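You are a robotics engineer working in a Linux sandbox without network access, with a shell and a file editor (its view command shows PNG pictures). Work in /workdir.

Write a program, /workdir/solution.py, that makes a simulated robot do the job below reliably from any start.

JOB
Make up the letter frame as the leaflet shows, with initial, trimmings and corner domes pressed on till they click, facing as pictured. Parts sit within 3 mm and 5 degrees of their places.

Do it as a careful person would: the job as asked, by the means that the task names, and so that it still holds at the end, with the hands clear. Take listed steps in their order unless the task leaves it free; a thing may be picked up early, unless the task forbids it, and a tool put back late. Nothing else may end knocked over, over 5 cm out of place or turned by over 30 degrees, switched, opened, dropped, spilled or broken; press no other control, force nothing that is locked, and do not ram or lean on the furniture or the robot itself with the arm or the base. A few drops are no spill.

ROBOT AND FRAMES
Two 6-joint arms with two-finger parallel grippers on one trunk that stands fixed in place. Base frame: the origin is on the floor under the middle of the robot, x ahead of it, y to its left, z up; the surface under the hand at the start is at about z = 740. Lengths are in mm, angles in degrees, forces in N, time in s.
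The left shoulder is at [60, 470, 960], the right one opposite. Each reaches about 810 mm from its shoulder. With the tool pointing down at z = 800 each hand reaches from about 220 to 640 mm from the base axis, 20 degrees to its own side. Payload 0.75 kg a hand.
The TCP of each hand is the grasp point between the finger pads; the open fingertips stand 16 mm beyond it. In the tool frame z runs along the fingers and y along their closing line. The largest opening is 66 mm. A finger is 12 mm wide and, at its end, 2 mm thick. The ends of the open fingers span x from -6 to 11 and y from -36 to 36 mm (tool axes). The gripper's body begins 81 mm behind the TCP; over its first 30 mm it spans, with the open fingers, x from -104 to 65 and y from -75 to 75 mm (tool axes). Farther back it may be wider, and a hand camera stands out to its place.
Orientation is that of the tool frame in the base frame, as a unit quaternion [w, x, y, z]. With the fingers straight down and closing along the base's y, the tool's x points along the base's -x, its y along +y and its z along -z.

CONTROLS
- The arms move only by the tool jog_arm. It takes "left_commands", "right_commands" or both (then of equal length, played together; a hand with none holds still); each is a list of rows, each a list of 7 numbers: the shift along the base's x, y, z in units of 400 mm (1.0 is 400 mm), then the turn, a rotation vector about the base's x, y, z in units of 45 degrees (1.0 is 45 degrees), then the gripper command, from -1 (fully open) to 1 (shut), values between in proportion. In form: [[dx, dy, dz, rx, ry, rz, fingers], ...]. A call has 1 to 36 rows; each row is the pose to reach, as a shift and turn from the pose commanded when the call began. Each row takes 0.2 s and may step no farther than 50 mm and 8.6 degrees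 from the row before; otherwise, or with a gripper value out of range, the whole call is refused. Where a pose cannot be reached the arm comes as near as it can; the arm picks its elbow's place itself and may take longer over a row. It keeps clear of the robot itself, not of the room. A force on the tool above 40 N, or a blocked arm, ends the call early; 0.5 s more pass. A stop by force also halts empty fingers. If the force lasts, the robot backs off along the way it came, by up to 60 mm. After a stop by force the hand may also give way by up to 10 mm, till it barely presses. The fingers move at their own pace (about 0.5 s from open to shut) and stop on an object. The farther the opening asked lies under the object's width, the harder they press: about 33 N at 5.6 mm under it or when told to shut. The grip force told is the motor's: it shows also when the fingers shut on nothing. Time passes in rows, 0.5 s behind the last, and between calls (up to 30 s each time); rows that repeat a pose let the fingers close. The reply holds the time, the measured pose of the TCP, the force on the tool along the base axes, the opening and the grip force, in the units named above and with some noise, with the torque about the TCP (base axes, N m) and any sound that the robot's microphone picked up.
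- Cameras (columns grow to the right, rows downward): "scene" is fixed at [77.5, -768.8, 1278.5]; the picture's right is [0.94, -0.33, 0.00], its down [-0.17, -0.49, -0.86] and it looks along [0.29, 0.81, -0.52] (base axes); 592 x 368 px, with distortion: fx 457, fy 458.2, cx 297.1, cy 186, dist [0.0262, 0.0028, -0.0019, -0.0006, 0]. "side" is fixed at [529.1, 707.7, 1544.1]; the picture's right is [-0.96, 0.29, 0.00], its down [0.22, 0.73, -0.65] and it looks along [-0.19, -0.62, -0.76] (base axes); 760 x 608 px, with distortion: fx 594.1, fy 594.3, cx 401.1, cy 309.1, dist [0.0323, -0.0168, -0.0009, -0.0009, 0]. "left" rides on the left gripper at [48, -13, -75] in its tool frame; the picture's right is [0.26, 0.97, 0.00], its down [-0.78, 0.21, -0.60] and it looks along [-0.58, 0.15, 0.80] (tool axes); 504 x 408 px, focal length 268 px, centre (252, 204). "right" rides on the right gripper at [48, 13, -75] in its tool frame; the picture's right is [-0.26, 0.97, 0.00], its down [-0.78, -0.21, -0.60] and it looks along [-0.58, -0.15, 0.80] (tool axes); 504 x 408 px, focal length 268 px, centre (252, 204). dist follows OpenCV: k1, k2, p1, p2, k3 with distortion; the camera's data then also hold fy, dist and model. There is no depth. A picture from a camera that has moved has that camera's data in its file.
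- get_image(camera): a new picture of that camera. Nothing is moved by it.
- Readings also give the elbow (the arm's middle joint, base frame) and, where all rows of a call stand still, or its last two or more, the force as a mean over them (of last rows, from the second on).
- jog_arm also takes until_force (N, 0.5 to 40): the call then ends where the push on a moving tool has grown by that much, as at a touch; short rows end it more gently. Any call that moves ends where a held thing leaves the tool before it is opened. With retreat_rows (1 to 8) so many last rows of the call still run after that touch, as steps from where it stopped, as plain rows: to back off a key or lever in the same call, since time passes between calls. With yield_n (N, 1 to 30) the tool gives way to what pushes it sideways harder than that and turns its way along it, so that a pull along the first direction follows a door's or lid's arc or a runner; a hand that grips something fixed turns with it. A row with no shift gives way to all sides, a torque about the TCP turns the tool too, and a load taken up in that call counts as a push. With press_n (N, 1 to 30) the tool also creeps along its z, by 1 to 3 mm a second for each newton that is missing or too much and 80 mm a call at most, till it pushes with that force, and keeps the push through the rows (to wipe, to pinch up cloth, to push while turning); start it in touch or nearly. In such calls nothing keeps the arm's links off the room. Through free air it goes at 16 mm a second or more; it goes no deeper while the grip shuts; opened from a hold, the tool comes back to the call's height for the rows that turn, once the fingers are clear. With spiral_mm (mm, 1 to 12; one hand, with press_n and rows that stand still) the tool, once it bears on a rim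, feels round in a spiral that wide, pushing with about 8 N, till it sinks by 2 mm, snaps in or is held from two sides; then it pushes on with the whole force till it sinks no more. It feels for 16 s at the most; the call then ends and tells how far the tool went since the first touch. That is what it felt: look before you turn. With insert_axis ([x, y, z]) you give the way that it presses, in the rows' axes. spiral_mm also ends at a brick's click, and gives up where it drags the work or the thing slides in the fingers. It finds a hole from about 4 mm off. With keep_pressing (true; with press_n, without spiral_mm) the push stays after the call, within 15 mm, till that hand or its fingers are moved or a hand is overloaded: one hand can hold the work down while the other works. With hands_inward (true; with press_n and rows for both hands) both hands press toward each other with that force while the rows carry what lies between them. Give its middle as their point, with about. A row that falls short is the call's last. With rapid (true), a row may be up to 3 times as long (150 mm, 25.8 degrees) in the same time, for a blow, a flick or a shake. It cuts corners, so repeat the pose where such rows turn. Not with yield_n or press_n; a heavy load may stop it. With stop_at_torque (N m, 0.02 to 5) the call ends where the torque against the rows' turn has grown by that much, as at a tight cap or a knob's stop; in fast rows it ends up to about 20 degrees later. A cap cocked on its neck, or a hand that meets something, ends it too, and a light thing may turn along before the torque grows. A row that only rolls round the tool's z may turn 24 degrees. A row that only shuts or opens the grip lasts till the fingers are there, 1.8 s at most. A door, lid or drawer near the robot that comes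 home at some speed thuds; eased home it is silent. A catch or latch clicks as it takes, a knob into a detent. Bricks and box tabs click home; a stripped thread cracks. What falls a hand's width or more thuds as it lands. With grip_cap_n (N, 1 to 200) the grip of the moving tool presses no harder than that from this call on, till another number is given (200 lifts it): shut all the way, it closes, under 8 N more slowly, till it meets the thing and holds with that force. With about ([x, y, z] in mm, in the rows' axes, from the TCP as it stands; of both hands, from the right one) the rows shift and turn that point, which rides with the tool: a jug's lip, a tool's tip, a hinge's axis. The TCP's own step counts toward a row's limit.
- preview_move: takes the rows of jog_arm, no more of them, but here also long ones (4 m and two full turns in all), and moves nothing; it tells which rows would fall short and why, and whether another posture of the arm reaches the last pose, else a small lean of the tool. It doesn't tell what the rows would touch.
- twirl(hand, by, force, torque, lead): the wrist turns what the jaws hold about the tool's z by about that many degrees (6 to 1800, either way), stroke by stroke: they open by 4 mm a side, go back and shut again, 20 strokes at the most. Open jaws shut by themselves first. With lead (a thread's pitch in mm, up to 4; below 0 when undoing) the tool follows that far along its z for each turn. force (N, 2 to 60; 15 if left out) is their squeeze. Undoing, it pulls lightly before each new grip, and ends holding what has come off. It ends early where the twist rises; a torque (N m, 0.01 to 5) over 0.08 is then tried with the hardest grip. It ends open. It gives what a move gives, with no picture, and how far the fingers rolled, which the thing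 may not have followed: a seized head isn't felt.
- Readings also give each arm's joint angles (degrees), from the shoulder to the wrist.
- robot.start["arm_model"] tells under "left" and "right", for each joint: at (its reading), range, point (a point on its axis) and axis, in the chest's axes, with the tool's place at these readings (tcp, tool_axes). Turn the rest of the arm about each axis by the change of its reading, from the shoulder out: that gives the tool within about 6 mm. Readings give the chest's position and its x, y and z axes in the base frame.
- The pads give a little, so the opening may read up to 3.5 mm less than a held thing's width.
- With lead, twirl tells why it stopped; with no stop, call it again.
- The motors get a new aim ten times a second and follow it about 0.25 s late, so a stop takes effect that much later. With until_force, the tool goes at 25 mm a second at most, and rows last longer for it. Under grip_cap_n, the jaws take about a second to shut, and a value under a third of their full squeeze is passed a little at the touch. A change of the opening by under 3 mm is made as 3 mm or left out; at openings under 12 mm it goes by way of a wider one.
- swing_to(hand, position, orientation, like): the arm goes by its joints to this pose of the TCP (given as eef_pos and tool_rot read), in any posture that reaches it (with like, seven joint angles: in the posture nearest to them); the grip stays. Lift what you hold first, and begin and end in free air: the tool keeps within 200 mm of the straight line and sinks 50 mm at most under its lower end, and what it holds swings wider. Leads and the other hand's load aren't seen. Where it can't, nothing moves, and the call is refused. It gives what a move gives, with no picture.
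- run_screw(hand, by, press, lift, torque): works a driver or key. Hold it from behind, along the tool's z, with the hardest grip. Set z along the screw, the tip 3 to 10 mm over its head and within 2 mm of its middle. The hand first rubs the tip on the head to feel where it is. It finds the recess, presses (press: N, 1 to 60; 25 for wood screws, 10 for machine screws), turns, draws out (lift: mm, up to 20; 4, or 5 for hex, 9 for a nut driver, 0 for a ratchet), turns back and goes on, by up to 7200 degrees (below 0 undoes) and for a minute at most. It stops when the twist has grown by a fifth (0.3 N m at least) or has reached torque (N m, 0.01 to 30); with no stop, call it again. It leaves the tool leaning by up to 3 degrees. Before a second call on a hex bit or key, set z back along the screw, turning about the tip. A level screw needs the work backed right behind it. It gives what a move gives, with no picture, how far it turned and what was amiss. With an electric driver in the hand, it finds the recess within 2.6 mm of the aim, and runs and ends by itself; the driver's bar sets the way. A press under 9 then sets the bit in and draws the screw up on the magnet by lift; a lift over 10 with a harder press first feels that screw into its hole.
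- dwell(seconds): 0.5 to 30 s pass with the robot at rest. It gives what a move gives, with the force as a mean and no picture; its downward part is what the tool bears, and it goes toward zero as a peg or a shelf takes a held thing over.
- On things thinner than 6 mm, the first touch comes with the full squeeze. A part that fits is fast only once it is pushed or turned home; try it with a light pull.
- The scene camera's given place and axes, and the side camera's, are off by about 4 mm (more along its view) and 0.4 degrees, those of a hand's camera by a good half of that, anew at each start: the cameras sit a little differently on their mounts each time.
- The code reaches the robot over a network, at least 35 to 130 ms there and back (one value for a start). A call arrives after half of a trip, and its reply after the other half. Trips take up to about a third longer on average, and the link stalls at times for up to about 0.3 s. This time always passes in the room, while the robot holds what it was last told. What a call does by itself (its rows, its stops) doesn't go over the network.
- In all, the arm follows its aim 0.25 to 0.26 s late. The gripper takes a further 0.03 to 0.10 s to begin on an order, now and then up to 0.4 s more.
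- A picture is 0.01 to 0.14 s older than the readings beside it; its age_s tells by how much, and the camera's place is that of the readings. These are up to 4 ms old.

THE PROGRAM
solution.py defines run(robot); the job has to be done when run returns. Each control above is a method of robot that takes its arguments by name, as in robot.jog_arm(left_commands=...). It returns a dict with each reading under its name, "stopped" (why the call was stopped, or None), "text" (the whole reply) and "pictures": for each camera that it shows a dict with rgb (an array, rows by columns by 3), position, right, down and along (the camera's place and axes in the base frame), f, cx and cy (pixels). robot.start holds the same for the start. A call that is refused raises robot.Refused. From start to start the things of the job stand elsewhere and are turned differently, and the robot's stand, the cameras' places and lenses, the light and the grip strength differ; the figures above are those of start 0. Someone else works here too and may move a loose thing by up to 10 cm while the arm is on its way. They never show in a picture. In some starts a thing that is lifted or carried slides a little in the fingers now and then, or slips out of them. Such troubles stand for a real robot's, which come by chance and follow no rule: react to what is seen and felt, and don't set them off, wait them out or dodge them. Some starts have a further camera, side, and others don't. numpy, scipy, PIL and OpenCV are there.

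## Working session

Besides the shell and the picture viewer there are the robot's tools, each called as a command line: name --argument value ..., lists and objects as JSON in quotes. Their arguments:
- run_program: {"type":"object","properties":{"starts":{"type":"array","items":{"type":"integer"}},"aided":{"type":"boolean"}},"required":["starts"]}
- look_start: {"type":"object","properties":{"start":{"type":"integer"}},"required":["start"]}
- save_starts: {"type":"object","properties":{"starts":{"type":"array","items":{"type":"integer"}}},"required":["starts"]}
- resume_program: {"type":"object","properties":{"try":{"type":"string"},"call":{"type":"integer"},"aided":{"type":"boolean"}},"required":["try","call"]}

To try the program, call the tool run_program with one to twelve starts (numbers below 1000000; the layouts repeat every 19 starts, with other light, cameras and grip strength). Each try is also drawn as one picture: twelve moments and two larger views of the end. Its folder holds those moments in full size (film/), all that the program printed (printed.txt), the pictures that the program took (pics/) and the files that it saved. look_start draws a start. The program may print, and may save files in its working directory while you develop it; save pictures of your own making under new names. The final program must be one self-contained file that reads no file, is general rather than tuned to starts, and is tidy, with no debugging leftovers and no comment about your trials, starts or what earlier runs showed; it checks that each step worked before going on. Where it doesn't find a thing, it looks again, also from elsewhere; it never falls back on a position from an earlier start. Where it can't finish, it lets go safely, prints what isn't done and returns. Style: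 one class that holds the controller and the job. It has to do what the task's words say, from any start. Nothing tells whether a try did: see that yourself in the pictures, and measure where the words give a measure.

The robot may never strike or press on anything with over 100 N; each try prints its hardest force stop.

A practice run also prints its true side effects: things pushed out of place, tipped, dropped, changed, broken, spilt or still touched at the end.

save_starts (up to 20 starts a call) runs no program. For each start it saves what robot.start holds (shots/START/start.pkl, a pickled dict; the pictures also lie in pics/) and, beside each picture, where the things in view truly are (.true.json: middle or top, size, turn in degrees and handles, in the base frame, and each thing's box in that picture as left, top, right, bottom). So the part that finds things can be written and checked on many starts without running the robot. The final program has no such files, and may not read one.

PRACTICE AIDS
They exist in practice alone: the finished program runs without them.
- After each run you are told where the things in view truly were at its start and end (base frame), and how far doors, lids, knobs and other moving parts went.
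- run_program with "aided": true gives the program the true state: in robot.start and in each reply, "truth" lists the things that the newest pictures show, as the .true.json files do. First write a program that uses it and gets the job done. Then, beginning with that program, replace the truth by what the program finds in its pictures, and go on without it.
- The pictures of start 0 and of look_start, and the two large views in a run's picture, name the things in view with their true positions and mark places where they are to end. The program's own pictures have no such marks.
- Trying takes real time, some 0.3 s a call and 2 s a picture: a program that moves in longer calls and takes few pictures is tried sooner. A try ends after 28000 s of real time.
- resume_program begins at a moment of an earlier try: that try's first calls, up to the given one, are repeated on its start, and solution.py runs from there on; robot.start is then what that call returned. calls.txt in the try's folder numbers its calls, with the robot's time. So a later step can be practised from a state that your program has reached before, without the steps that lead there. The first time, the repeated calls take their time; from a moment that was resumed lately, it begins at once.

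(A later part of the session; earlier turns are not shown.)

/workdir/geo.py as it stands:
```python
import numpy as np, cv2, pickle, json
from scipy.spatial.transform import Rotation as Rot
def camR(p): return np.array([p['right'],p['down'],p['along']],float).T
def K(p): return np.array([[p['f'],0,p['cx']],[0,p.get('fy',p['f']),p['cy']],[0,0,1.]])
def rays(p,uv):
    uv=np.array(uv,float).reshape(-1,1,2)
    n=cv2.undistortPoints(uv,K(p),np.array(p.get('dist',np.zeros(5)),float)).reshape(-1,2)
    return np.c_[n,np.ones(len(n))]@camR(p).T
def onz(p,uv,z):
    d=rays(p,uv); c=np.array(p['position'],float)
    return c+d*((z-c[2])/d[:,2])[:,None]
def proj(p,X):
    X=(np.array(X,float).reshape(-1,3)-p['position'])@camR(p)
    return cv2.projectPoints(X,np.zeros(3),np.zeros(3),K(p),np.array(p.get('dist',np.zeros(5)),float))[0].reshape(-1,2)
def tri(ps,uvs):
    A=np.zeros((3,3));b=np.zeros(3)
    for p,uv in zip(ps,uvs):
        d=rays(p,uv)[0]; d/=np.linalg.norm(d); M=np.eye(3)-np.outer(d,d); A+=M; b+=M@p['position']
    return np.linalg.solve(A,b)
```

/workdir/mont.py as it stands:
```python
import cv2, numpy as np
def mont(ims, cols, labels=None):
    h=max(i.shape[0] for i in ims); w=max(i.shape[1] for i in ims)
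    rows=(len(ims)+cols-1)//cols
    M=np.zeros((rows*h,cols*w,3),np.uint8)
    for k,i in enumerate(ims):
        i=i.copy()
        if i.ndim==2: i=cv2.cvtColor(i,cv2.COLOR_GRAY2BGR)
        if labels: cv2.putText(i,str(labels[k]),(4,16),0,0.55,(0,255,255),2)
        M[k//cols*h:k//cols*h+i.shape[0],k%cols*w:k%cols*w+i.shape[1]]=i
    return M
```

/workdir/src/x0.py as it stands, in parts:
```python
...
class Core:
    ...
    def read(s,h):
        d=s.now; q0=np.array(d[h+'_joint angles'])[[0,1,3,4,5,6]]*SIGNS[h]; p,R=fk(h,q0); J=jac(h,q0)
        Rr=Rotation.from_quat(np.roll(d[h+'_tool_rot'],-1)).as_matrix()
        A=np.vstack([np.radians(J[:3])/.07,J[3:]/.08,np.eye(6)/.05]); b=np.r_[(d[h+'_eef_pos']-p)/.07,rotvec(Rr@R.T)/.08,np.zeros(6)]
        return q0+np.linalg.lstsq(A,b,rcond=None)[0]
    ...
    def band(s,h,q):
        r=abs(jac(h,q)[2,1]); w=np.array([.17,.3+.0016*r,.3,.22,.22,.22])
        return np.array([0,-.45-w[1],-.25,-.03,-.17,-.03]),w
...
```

View /workdir/v/a.png

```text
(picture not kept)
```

```bash
cd /workdir; python -c "
import pickle,cv2,numpy as np
from mont import *
ims=[];lab=[]
for s,c in((12,'side'),(12,'scene'),(9,'side'),(13,'scene')):
    p=pickle.load(open(f'shots/{s}/start.pkl','rb'))['pictures'][c]; print(s,c,p['position'],p['rgb'].shape)
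    im=(255*(p['rgb'][...,::-1]/255)**.7).astype(np.uint8); ims.append(im); lab.append(f'{s} {c}')
M=mont(ims,2,lab); print(M.shape); cv2.imwrite('v/a.png',M)
"
```

```text
12 side [ 144.8  754.8 1371.7] (608, 760, 3)
12 scene [-331.7 -481.2 1371.8] (368, 592, 3)
9 side [ 279.2 1003.5 1711.5] (608, 760, 3)
13 scene [ 743.5 -634.3 1440.9] (368, 592, 3)
(1216, 1520, 3)
```

View /workdir/v/a.png

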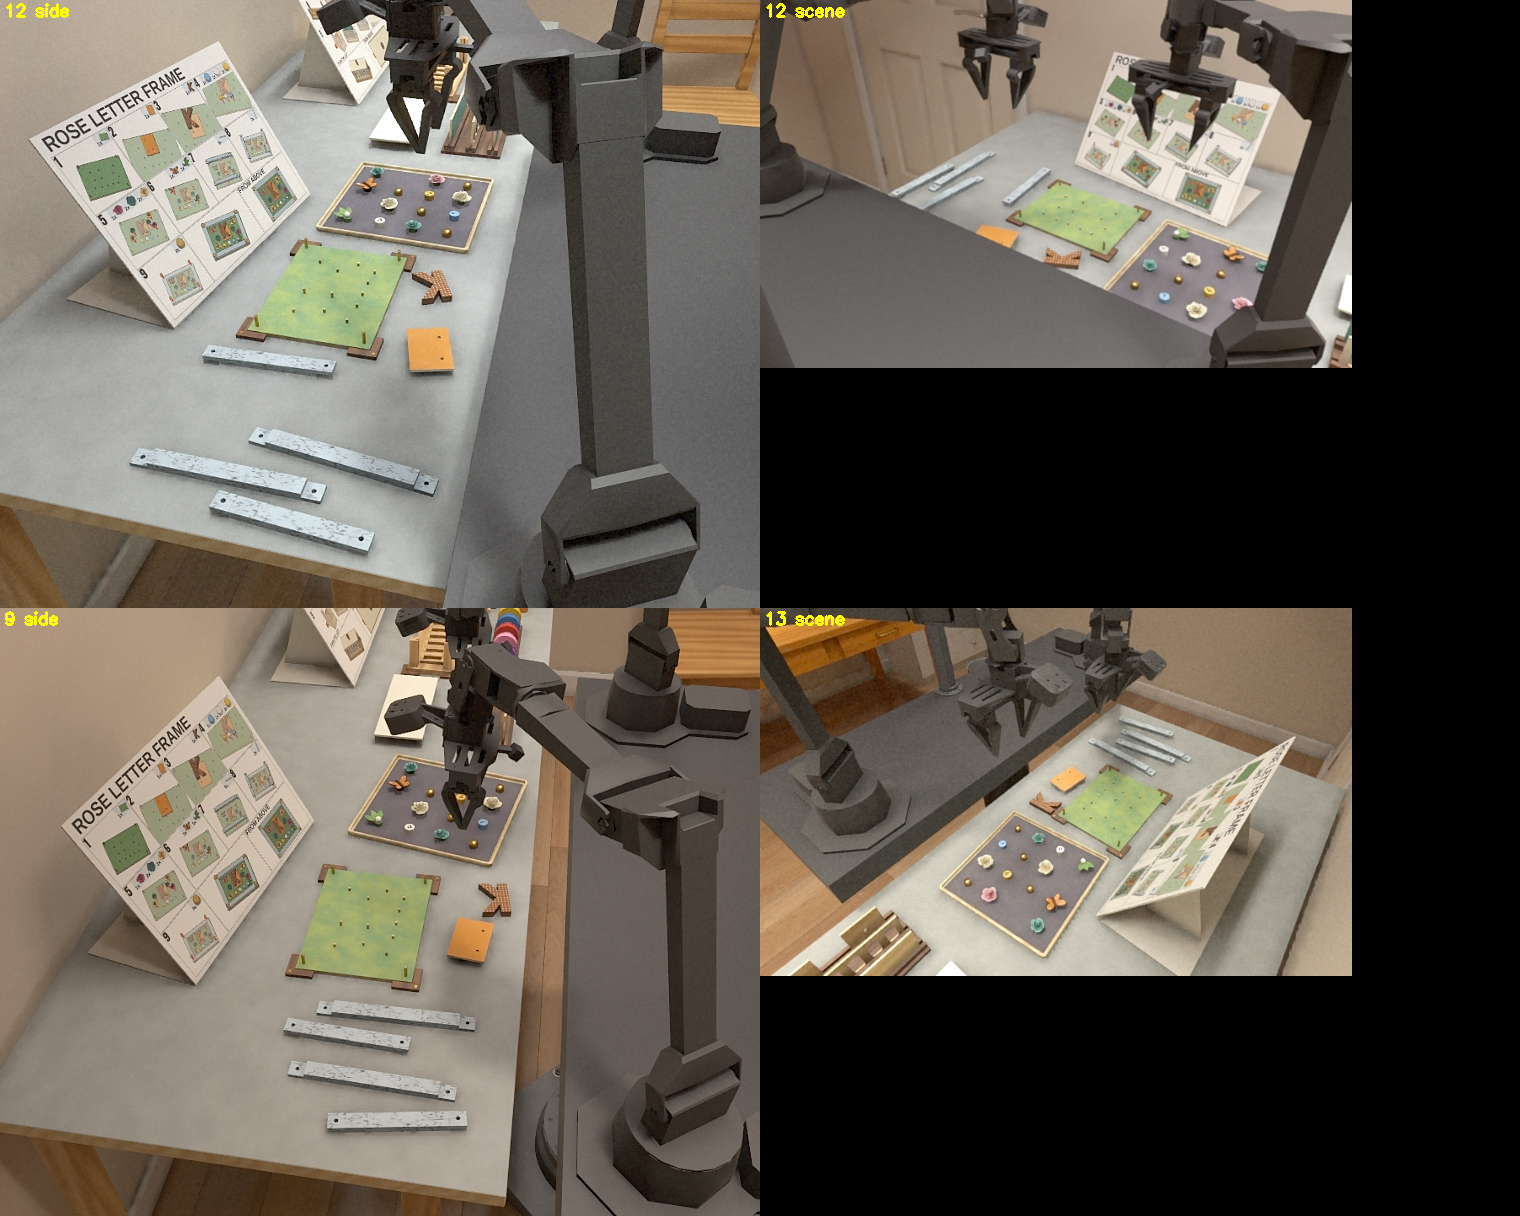

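```bash
cd /workdir; python -c "
from geo import *
P=lambda s,c:pickle.load(open(f'shots/{s}/start.pkl','rb'))['pictures'][c]
print(tri([P(13,'scene'),P(9,'side')],[(68,274),(578,72)]))
for z in(820,835,850): print(z,onz(P(9,'side'),[(578,72),(560,600)],z)[:,0],onz(P(12,'scene'),[(130,195),(440,335)],z)[:,0],onz(P(12,'side'),[(520,180),(450,560)],z)[:,0])
W=pickle.load(open('cal0.pkl','rb'))[2]; print(np.round(np.c_[69.8-W[:,1],W[:,0]-436.56,W[:,2]-746.8],2))
from mont import *
ims=[]
for s,c,X in((0,'side',(330,-520,760)),(1,'side',(350,-520,760)),(9,'side',(330,-520,760)),(13,'scene',(300,-600,760))):
    p=P(s,c); u,v=proj(p,X)[0].astype(int); im=cv2.copyMakeBorder(p['rgb'][...,::-1],80,80,80,80,0)[v:v+160,u:u+160]; print(s,u-80,v-80); ims.append(cv2.resize(im,None,fx=2.5,fy=2.5))
cv2.imwrite('v/a.png',mont(ims,4))
"
```

```text
[ 171.82109347 -589.82450062  834.086144  ]
820 [170.87898936 174.59638324] [193.61018098 188.55237499] [190.54731258 180.90141098]
835 [172.70155264 176.35639922] [179.33027392 174.40995813] [189.3035031  179.91986093]
850 [174.52411591 178.11641521] [165.05036686 160.26754127] [188.05969362 178.93831087]
[[-6.208e+01  4.004e+01  4.220e+00]
 [-5.208e+01 -3.970e+00  4.090e+00]
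 [-6.711e+01 -4.302e+01  4.010e+00]
 [-3.004e+01 -4.698e+01  4.100e+00]
 [ 3.000e-02 -4.702e+01  3.970e+00]
 [ 2.998e+01 -4.697e+01  4.020e+00]
 [ 5.906e+01 -4.998e+01  3.990e+00]
 [ 7.406e+01 -1.893e+01  4.020e+00]
 [ 4.995e+01  7.980e+00  4.030e+00]
 [ 6.697e+01  4.303e+01  4.020e+00]
 [-1.501e+01  3.999e+01  5.840e+00]
 [-1.497e+01 -4.010e+00  5.970e+00]]
0 248 43
1 571 136
9 414 35
13 37 258
```

View /workdir/v/a.png

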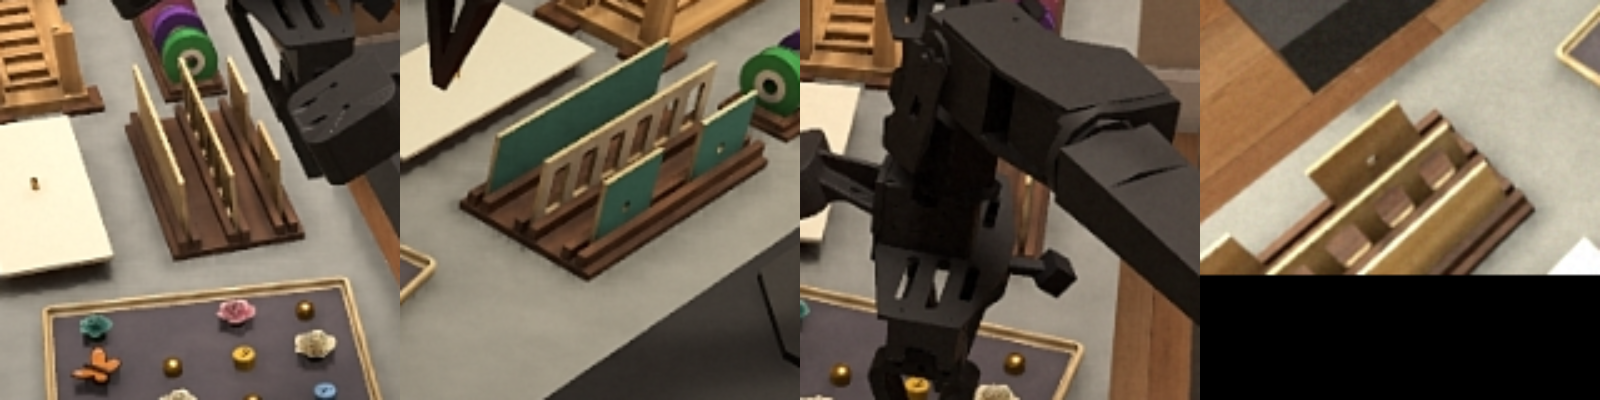

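```bash
cd /workdir; df -h . | tail -1; du -sh runs; ls runs/012_start0 runs/012_start0/pics | head -20; head -5 runs/012_start0/calls.txt | cut -c1-200; python -c "
import pickle
L=pickle.load(open('runs/012_start0/log.pkl','rb')); print(L[2]['last']['text']); print(L[2]['truth'][0]); print({k:v for k,v in L[2]['pic'].items() if k!='rgb'})"
```

```text
/dev/vda        252G  1.8G   80G   3% /
312M	runs
runs/012_start0:
calls.txt
film
film.png
log.pkl
pics
printed.txt
solution.py

runs/012_start0/pics:
000_left.json
000_left.png
000_right.json
000_right.png
000_scene.json
000_scene.png
000_side.json
000_side.png
006_left.json
006_left.png
1 1.9 s swing_to
2 3.4 s swing_to
3 8.2 s jog_arm
4 9.6 s jog_arm
5 9.7 s get_image
time_s: 17.6
left_eef_pos: [265.2, 158.7, 766.0]
left_tool_rot: [0.06, -0.684, 0.725, 0.059]
left_ft_force: [0.9, -0.7, -0.8]
left_mean force: [0.49, -0.39, -0.17]
left_moment: [0.09, 0.04, -0.01]
left_gripper_width: 57.6
left_gripper_force: 9.1
left_joint angles: [59.4, 30.3, 0.0, 108.5, -6.8, 49.5, 150.7]
left_elbow: [163.1, 294.9, 1189.1]
right_eef_pos: [327.3, -301.0, 890.9]
right_tool_rot: [-0.013, 0.0, 1.0, -0.009]
right_ft_force: [2.4, 2.1, -1.5]
right_mean force: [2.86, 2.1, -1.58]
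right_moment: [-0.03, 0.04, -0.03]
right_gripper_width: 66.0
right_gripper_force: 0.0
right_joint angles: [32.3, 2.6, 0.0, 121.1, -0.1, 58.1, 32.3]
right_elbow: [122.0, -430.9, 1257.0]
left joints allow a turn about the tool's z of: [320.0, -20.0]
chest position: [-0.1, -0.1, 959.9]
chest axes: [[1.0, 0.0, 0.0], [0.0, 1.0, 0.0], [0.0, 0.0, 1.0]]
{'name': 'long moulding', 'centre': [425.0, 238.0, 746.0], 'size': [230.0, 22.0, 12.0], 'yaw': 1.0, 'tilt': 0, 'foot_top_z': [740.0, 752.0]}
{'position': array([273.7,  98.1, 832.6]), 'right': array([-0.9799, -0.1955, -0.0378]), 'down': array([-0.1626,  0.6756,  0.7191]), 'along': array([-0.115 ,  0.7108, -0.6938]), 'f': 267.5, 'cx': 252.0, 'cy': 204.0, 'age_s': 0.121}
```

```bash
cd /workdir; cat > src/a_head.py <<'E'
"""Makes up the rose letter frame with two soft arms and their hand cameras.

The arms are first calibrated on the pegs of the board. Each part is then found by its colour,
measured by fitting its outline, gripped, measured again in the fingers, set on its peg and
pressed home. Lengths are in mm, angles in degrees, forces in N; poses are 4 x 4 matrices.
"""
from itertools import product
from types import SimpleNamespace as Record

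import cv2
import numpy as np
from scipy.optimize import least_squares
from scipy.spatial.transform import Rotation


# ---------------------------------------------------------------- geometry

def turn(axis, degrees):
    """Pose(s) turned about the x, y or z axis (0, 1, 2)."""
    angle = np.radians(degrees)
    pose = np.broadcast_to(np.eye(4), np.shape(angle) + (4, 4)).copy()
    i, j = (axis + 1) % 3, (axis + 2) % 3
    pose[..., i, i] = pose[..., j, j] = np.cos(angle)
    pose[..., j, i], pose[..., i, j] = np.sin(angle), -np.sin(angle)
    return pose


def shift(x=0., y=0., z=0.):
    """Pose(s) moved without a turn."""
    offset = np.stack(np.broadcast_arrays(x, y, z), -1)
    pose = np.broadcast_to(np.eye(4), offset.shape[:-1] + (4, 4)).copy()
    pose[..., :3, 3] = offset
    return pose


def screw(step):
    """Pose from a shift and a rotation vector, six numbers in all."""
    pose = shift(*step[:3])
    pose[:3, :3] = cv2.Rodrigues(np.radians(np.array(step[3:], float)))[0]
    return pose


def rotation_between(start, end):
    """Rotation vector, in the outer axes, that turns one pose into the other."""
    matrix = end[..., :3, :3] @ np.swapaxes(start[..., :3, :3], -1, -2)
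    return Rotation.from_matrix(matrix).as_rotvec(degrees=True)


def moved(pose, points):
    return points @ np.swapaxes(pose[..., :3, :3], -1, -2) + pose[..., None, :3, 3]


def flat(x, y, z, yaw):
    return shift(x, y, z) @ turn(2, yaw)


def yaw_of(pose):
    return np.degrees(np.arctan2(pose[..., 1, 0], pose[..., 0, 0]))


def slope_of(pose):
    return np.degrees(np.arccos(np.clip(pose[..., 2, 2], -1, 1)))


def wrapped(degrees, period=360):
    return (degrees + period / 2) % period - period / 2


inverse = np.linalg.inv
norm = np.linalg.norm


# ---------------------------------------------------------------- the robot

HANDS = ('left', 'right')
SIDE = {'left': 1, 'right': -1}
SHOULDER = {'left': np.array([60., 470, 960]), 'right': np.array([60., -470, 960])}
JOINT_SIGNS = {'left': np.array([-1, 1, 1, -1, 1, -1]), 'right': np.ones(6)}
ELBOW_OFFSET, LINK, WRIST_TO_TCP = 59.55, 300., 199.7
STIFFNESS = np.array([6e3, 6e3, 7e3, 2e3, 2e3, 2e3])    # N mm for each degree of lag
FULL_OPENING = 66.
PINCH = np.array([4., 0., 12.])    # the spot between the pads that holds a part, in tool axes
CAMERA_MOUNT = {hand: shift(48, -13 * SIDE[hand], -75) @ turn(2, 90 - 15 * SIDE[hand])
                @ turn(0, -36.47) for hand in HANDS}
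ERROR_SPREAD = np.repeat([3., 3., 2., .3], [6, 6, 3, 3])    # offsets, sag, camera shift and turn


def joint_frames(hand, joints):
    """Frames of the six joints and, last, of the tool."""
    waist = shift(*SHOULDER[hand]) @ turn(2, joints[..., 0])
    upper = waist @ turn(1, joints[..., 1])
    fore = upper @ shift(ELBOW_OFFSET, 0, LINK) @ turn(1, joints[..., 2])
    roll = fore @ shift(z=LINK) @ turn(2, joints[..., 3])
    wrist = roll @ turn(1, joints[..., 4])
    spin = wrist @ turn(2, joints[..., 5])
    return waist, upper, fore, roll, wrist, spin, spin @ shift(z=WRIST_TO_TCP)


def forward(hand, joints):
    return joint_frames(hand, joints)[-1]


def jacobian(hand, joints, point=(0, 0, 0)):
    """Shift (per radian) and turn of a tool point with each joint."""
    *frames, tool = joint_frames(hand, joints)
    tip = tool[..., :3, :3] @ np.array(point, float) + tool[..., :3, 3]
    axes = [frame[..., :3, axis] for frame, axis in zip(frames, (2, 1, 1, 2, 1, 2))]
    return np.stack([np.concatenate([np.cross(axis, tip - frame[..., :3, 3]), axis], -1)
                     for frame, axis in zip(frames, axes)], -1)


def arm_joints(hand, wrist):
    """Waist, shoulder and elbow for a place of the wrist; a stretched arm if out of reach."""
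    x, y, z = np.moveaxis(wrist - SHOULDER[hand], -1, 0)
    upper, radius = np.hypot(LINK, ELBOW_OFFSET), np.hypot(x, y)
    span = np.clip(np.hypot(radius, z), 10, upper + LINK - 1e-3)
    line = np.arctan2(radius, z)
    shoulder = line - np.arccos((upper ** 2 + span ** 2 - LINK ** 2) / (2 * upper * span))
    shoulder = shoulder - np.arctan2(ELBOW_OFFSET, LINK)
    forearm = line + np.arccos((LINK ** 2 + span ** 2 - upper ** 2) / (2 * LINK * span))
    return np.degrees(np.stack([np.arctan2(y, x), shoulder, forearm - shoulder], -1))


def backward(hand, pose):
    arm = arm_joints(hand, pose[..., :3, 3] - WRIST_TO_TCP * pose[..., :3, 2])
    rest = turn(1, -arm[..., 1] - arm[..., 2]) @ turn(2, -arm[..., 0]) @ pose
    wrist = [np.arctan2(rest[..., 1, 2], rest[..., 0, 2]), np.radians(slope_of(rest)),
             np.arctan2(rest[..., 2, 1], -rest[..., 2, 0])]
    return np.concatenate([arm, np.degrees(np.stack(wrist, -1))], -1)


def joint_error(hand, joints, errors):
    """How far the joints truly lie from their readings: an offset, and sag under gravity."""
    return errors[:6] + errors[6:12] * jacobian(hand, joints)[..., 2, :] / 1000


def camera_pose(hand, joints, errors):
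    tool = forward(hand, joints + joint_error(hand, joints, errors))
    return tool @ CAMERA_MOUNT[hand] @ screw(errors[12:])


def play_of_joints(hand, joints):
    """Middle and half width of the band in which friction holds a joint off its command."""
    friction = np.zeros_like(joints) + [.17, .3, .3, .22, .22, .22]
    friction[..., 1] += .0016 * abs(jacobian(hand, joints)[..., 2, 1])
    return friction * [0, -1, 0, 0, 0, 0] - [0, .45, .25, .03, .17, .03], friction


def strain(joints):
    """Cost of a posture; over 100 it is past a joint's limit or has a straight wrist."""
    value = np.concatenate([joints[..., [1]], -joints[..., [2, 4]], abs(joints[..., 3:])], -1)
    easy, limit = np.array([[54, -40, -36, 110, 105, 140], [67, -17, -19, 155, 121, 167]])
    share = np.maximum(value - easy, 0) / (limit - easy)
    return (2 * share ** 2 + 100 * share * (share > 1)).sum(-1)


def pointing(heading, tilt):
    """Tool pose about the pinch: fingers tilted from straight down toward a heading."""
    return turn(2, heading) @ turn(1, 180 - np.asarray(tilt, float)) @ shift(*-PINCH)


def tip_drop(tilt):
    """How far the lowest corner of the fingertips lies under the pinch."""
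    return 4.5 * np.cos(np.radians(tilt)) + 4.2 * np.sin(np.radians(tilt))


def finger_points(opening, side):
    """Points on one finger, from its tip up to its carriage, in tool axes."""
    depths = np.array([0, 4, 9, 15, 22, 30, 42, 57.])
    blade = [(8.2 + .255 * d - across * (9.8 + .385 * d), opening / 2 + out * (1.5 + .3 * d), 16.5 - d)
             for d, across, out in product(depths, (0, .5, 1), (0, 1))]
    carriage = list(product((-10, 31.5), opening / 2 + np.array([0, 15, 30]), (-42, -62)))
    return np.array(blade + carriage) * [1, side, 1]


def hand_points(hand, opening):
    body = [*product((-34, 34), (-75, -38, 0, 38, 75), (-81, -111)),
            *product((-104, -70), (-32, 32), (-81, -111, -140)),
            *product((40, 65), -13 * SIDE[hand] + np.array([-14, 0, 14]), (-62, -88))]
    return np.vstack([finger_points(opening, 1), finger_points(opening, -1), body])

E
cat > /tmp/t.py <<'E'
exec(open('/workdir/src/a_head.py').read())
import pickle
g={}; exec(open('/workdir/src/x0.py').read(),g)
for h in HANDS:
    print(np.abs(CAMERA_MOUNT[h][:3,:3]-g['CAMR'][h]).max())
    q=np.array([20,40,60,30,50,-70.]); T=forward(h,q); p,R=g['fk'](h,q); print(abs(T[:3,3]-p).max(),abs(T[:3,:3]-R).max(),backward(h,T),abs(jacobian(h,q,(1,2,3))-g['jac'](h,q,(1,2,3))).max())
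print(abs(pointing(30,20)[:3,:3]-g['aimed'](30,20)).max(), pointing(np.array([1,2.]),np.array([3,4.])).shape, strain(np.array([q,q])), play_of_joints(h,q), g['Core'].band(None,h,q))
E
python /tmp/t.py
```

```text
4.80563477555096e-05
0.0 0.0 [ 20.  40.  60.  30.  50. -70.] 0.0
4.80563477555096e-05
0.0 0.0 [ 20.  40.  60.  30.  50. -70.] 0.0
1.6653345369377348e-16 (2, 4, 4) [0. 0.] (array([ 0.  , -1.77, -0.25, -0.03, -0.17, -0.03]), array([0.17, 1.32, 0.3 , 0.22, 0.22, 0.22])) (array([ 0.  , -1.77, -0.25, -0.03, -0.17, -0.03]), array([0.17, 1.32, 0.3 , 0.22, 0.22, 0.22]))
```

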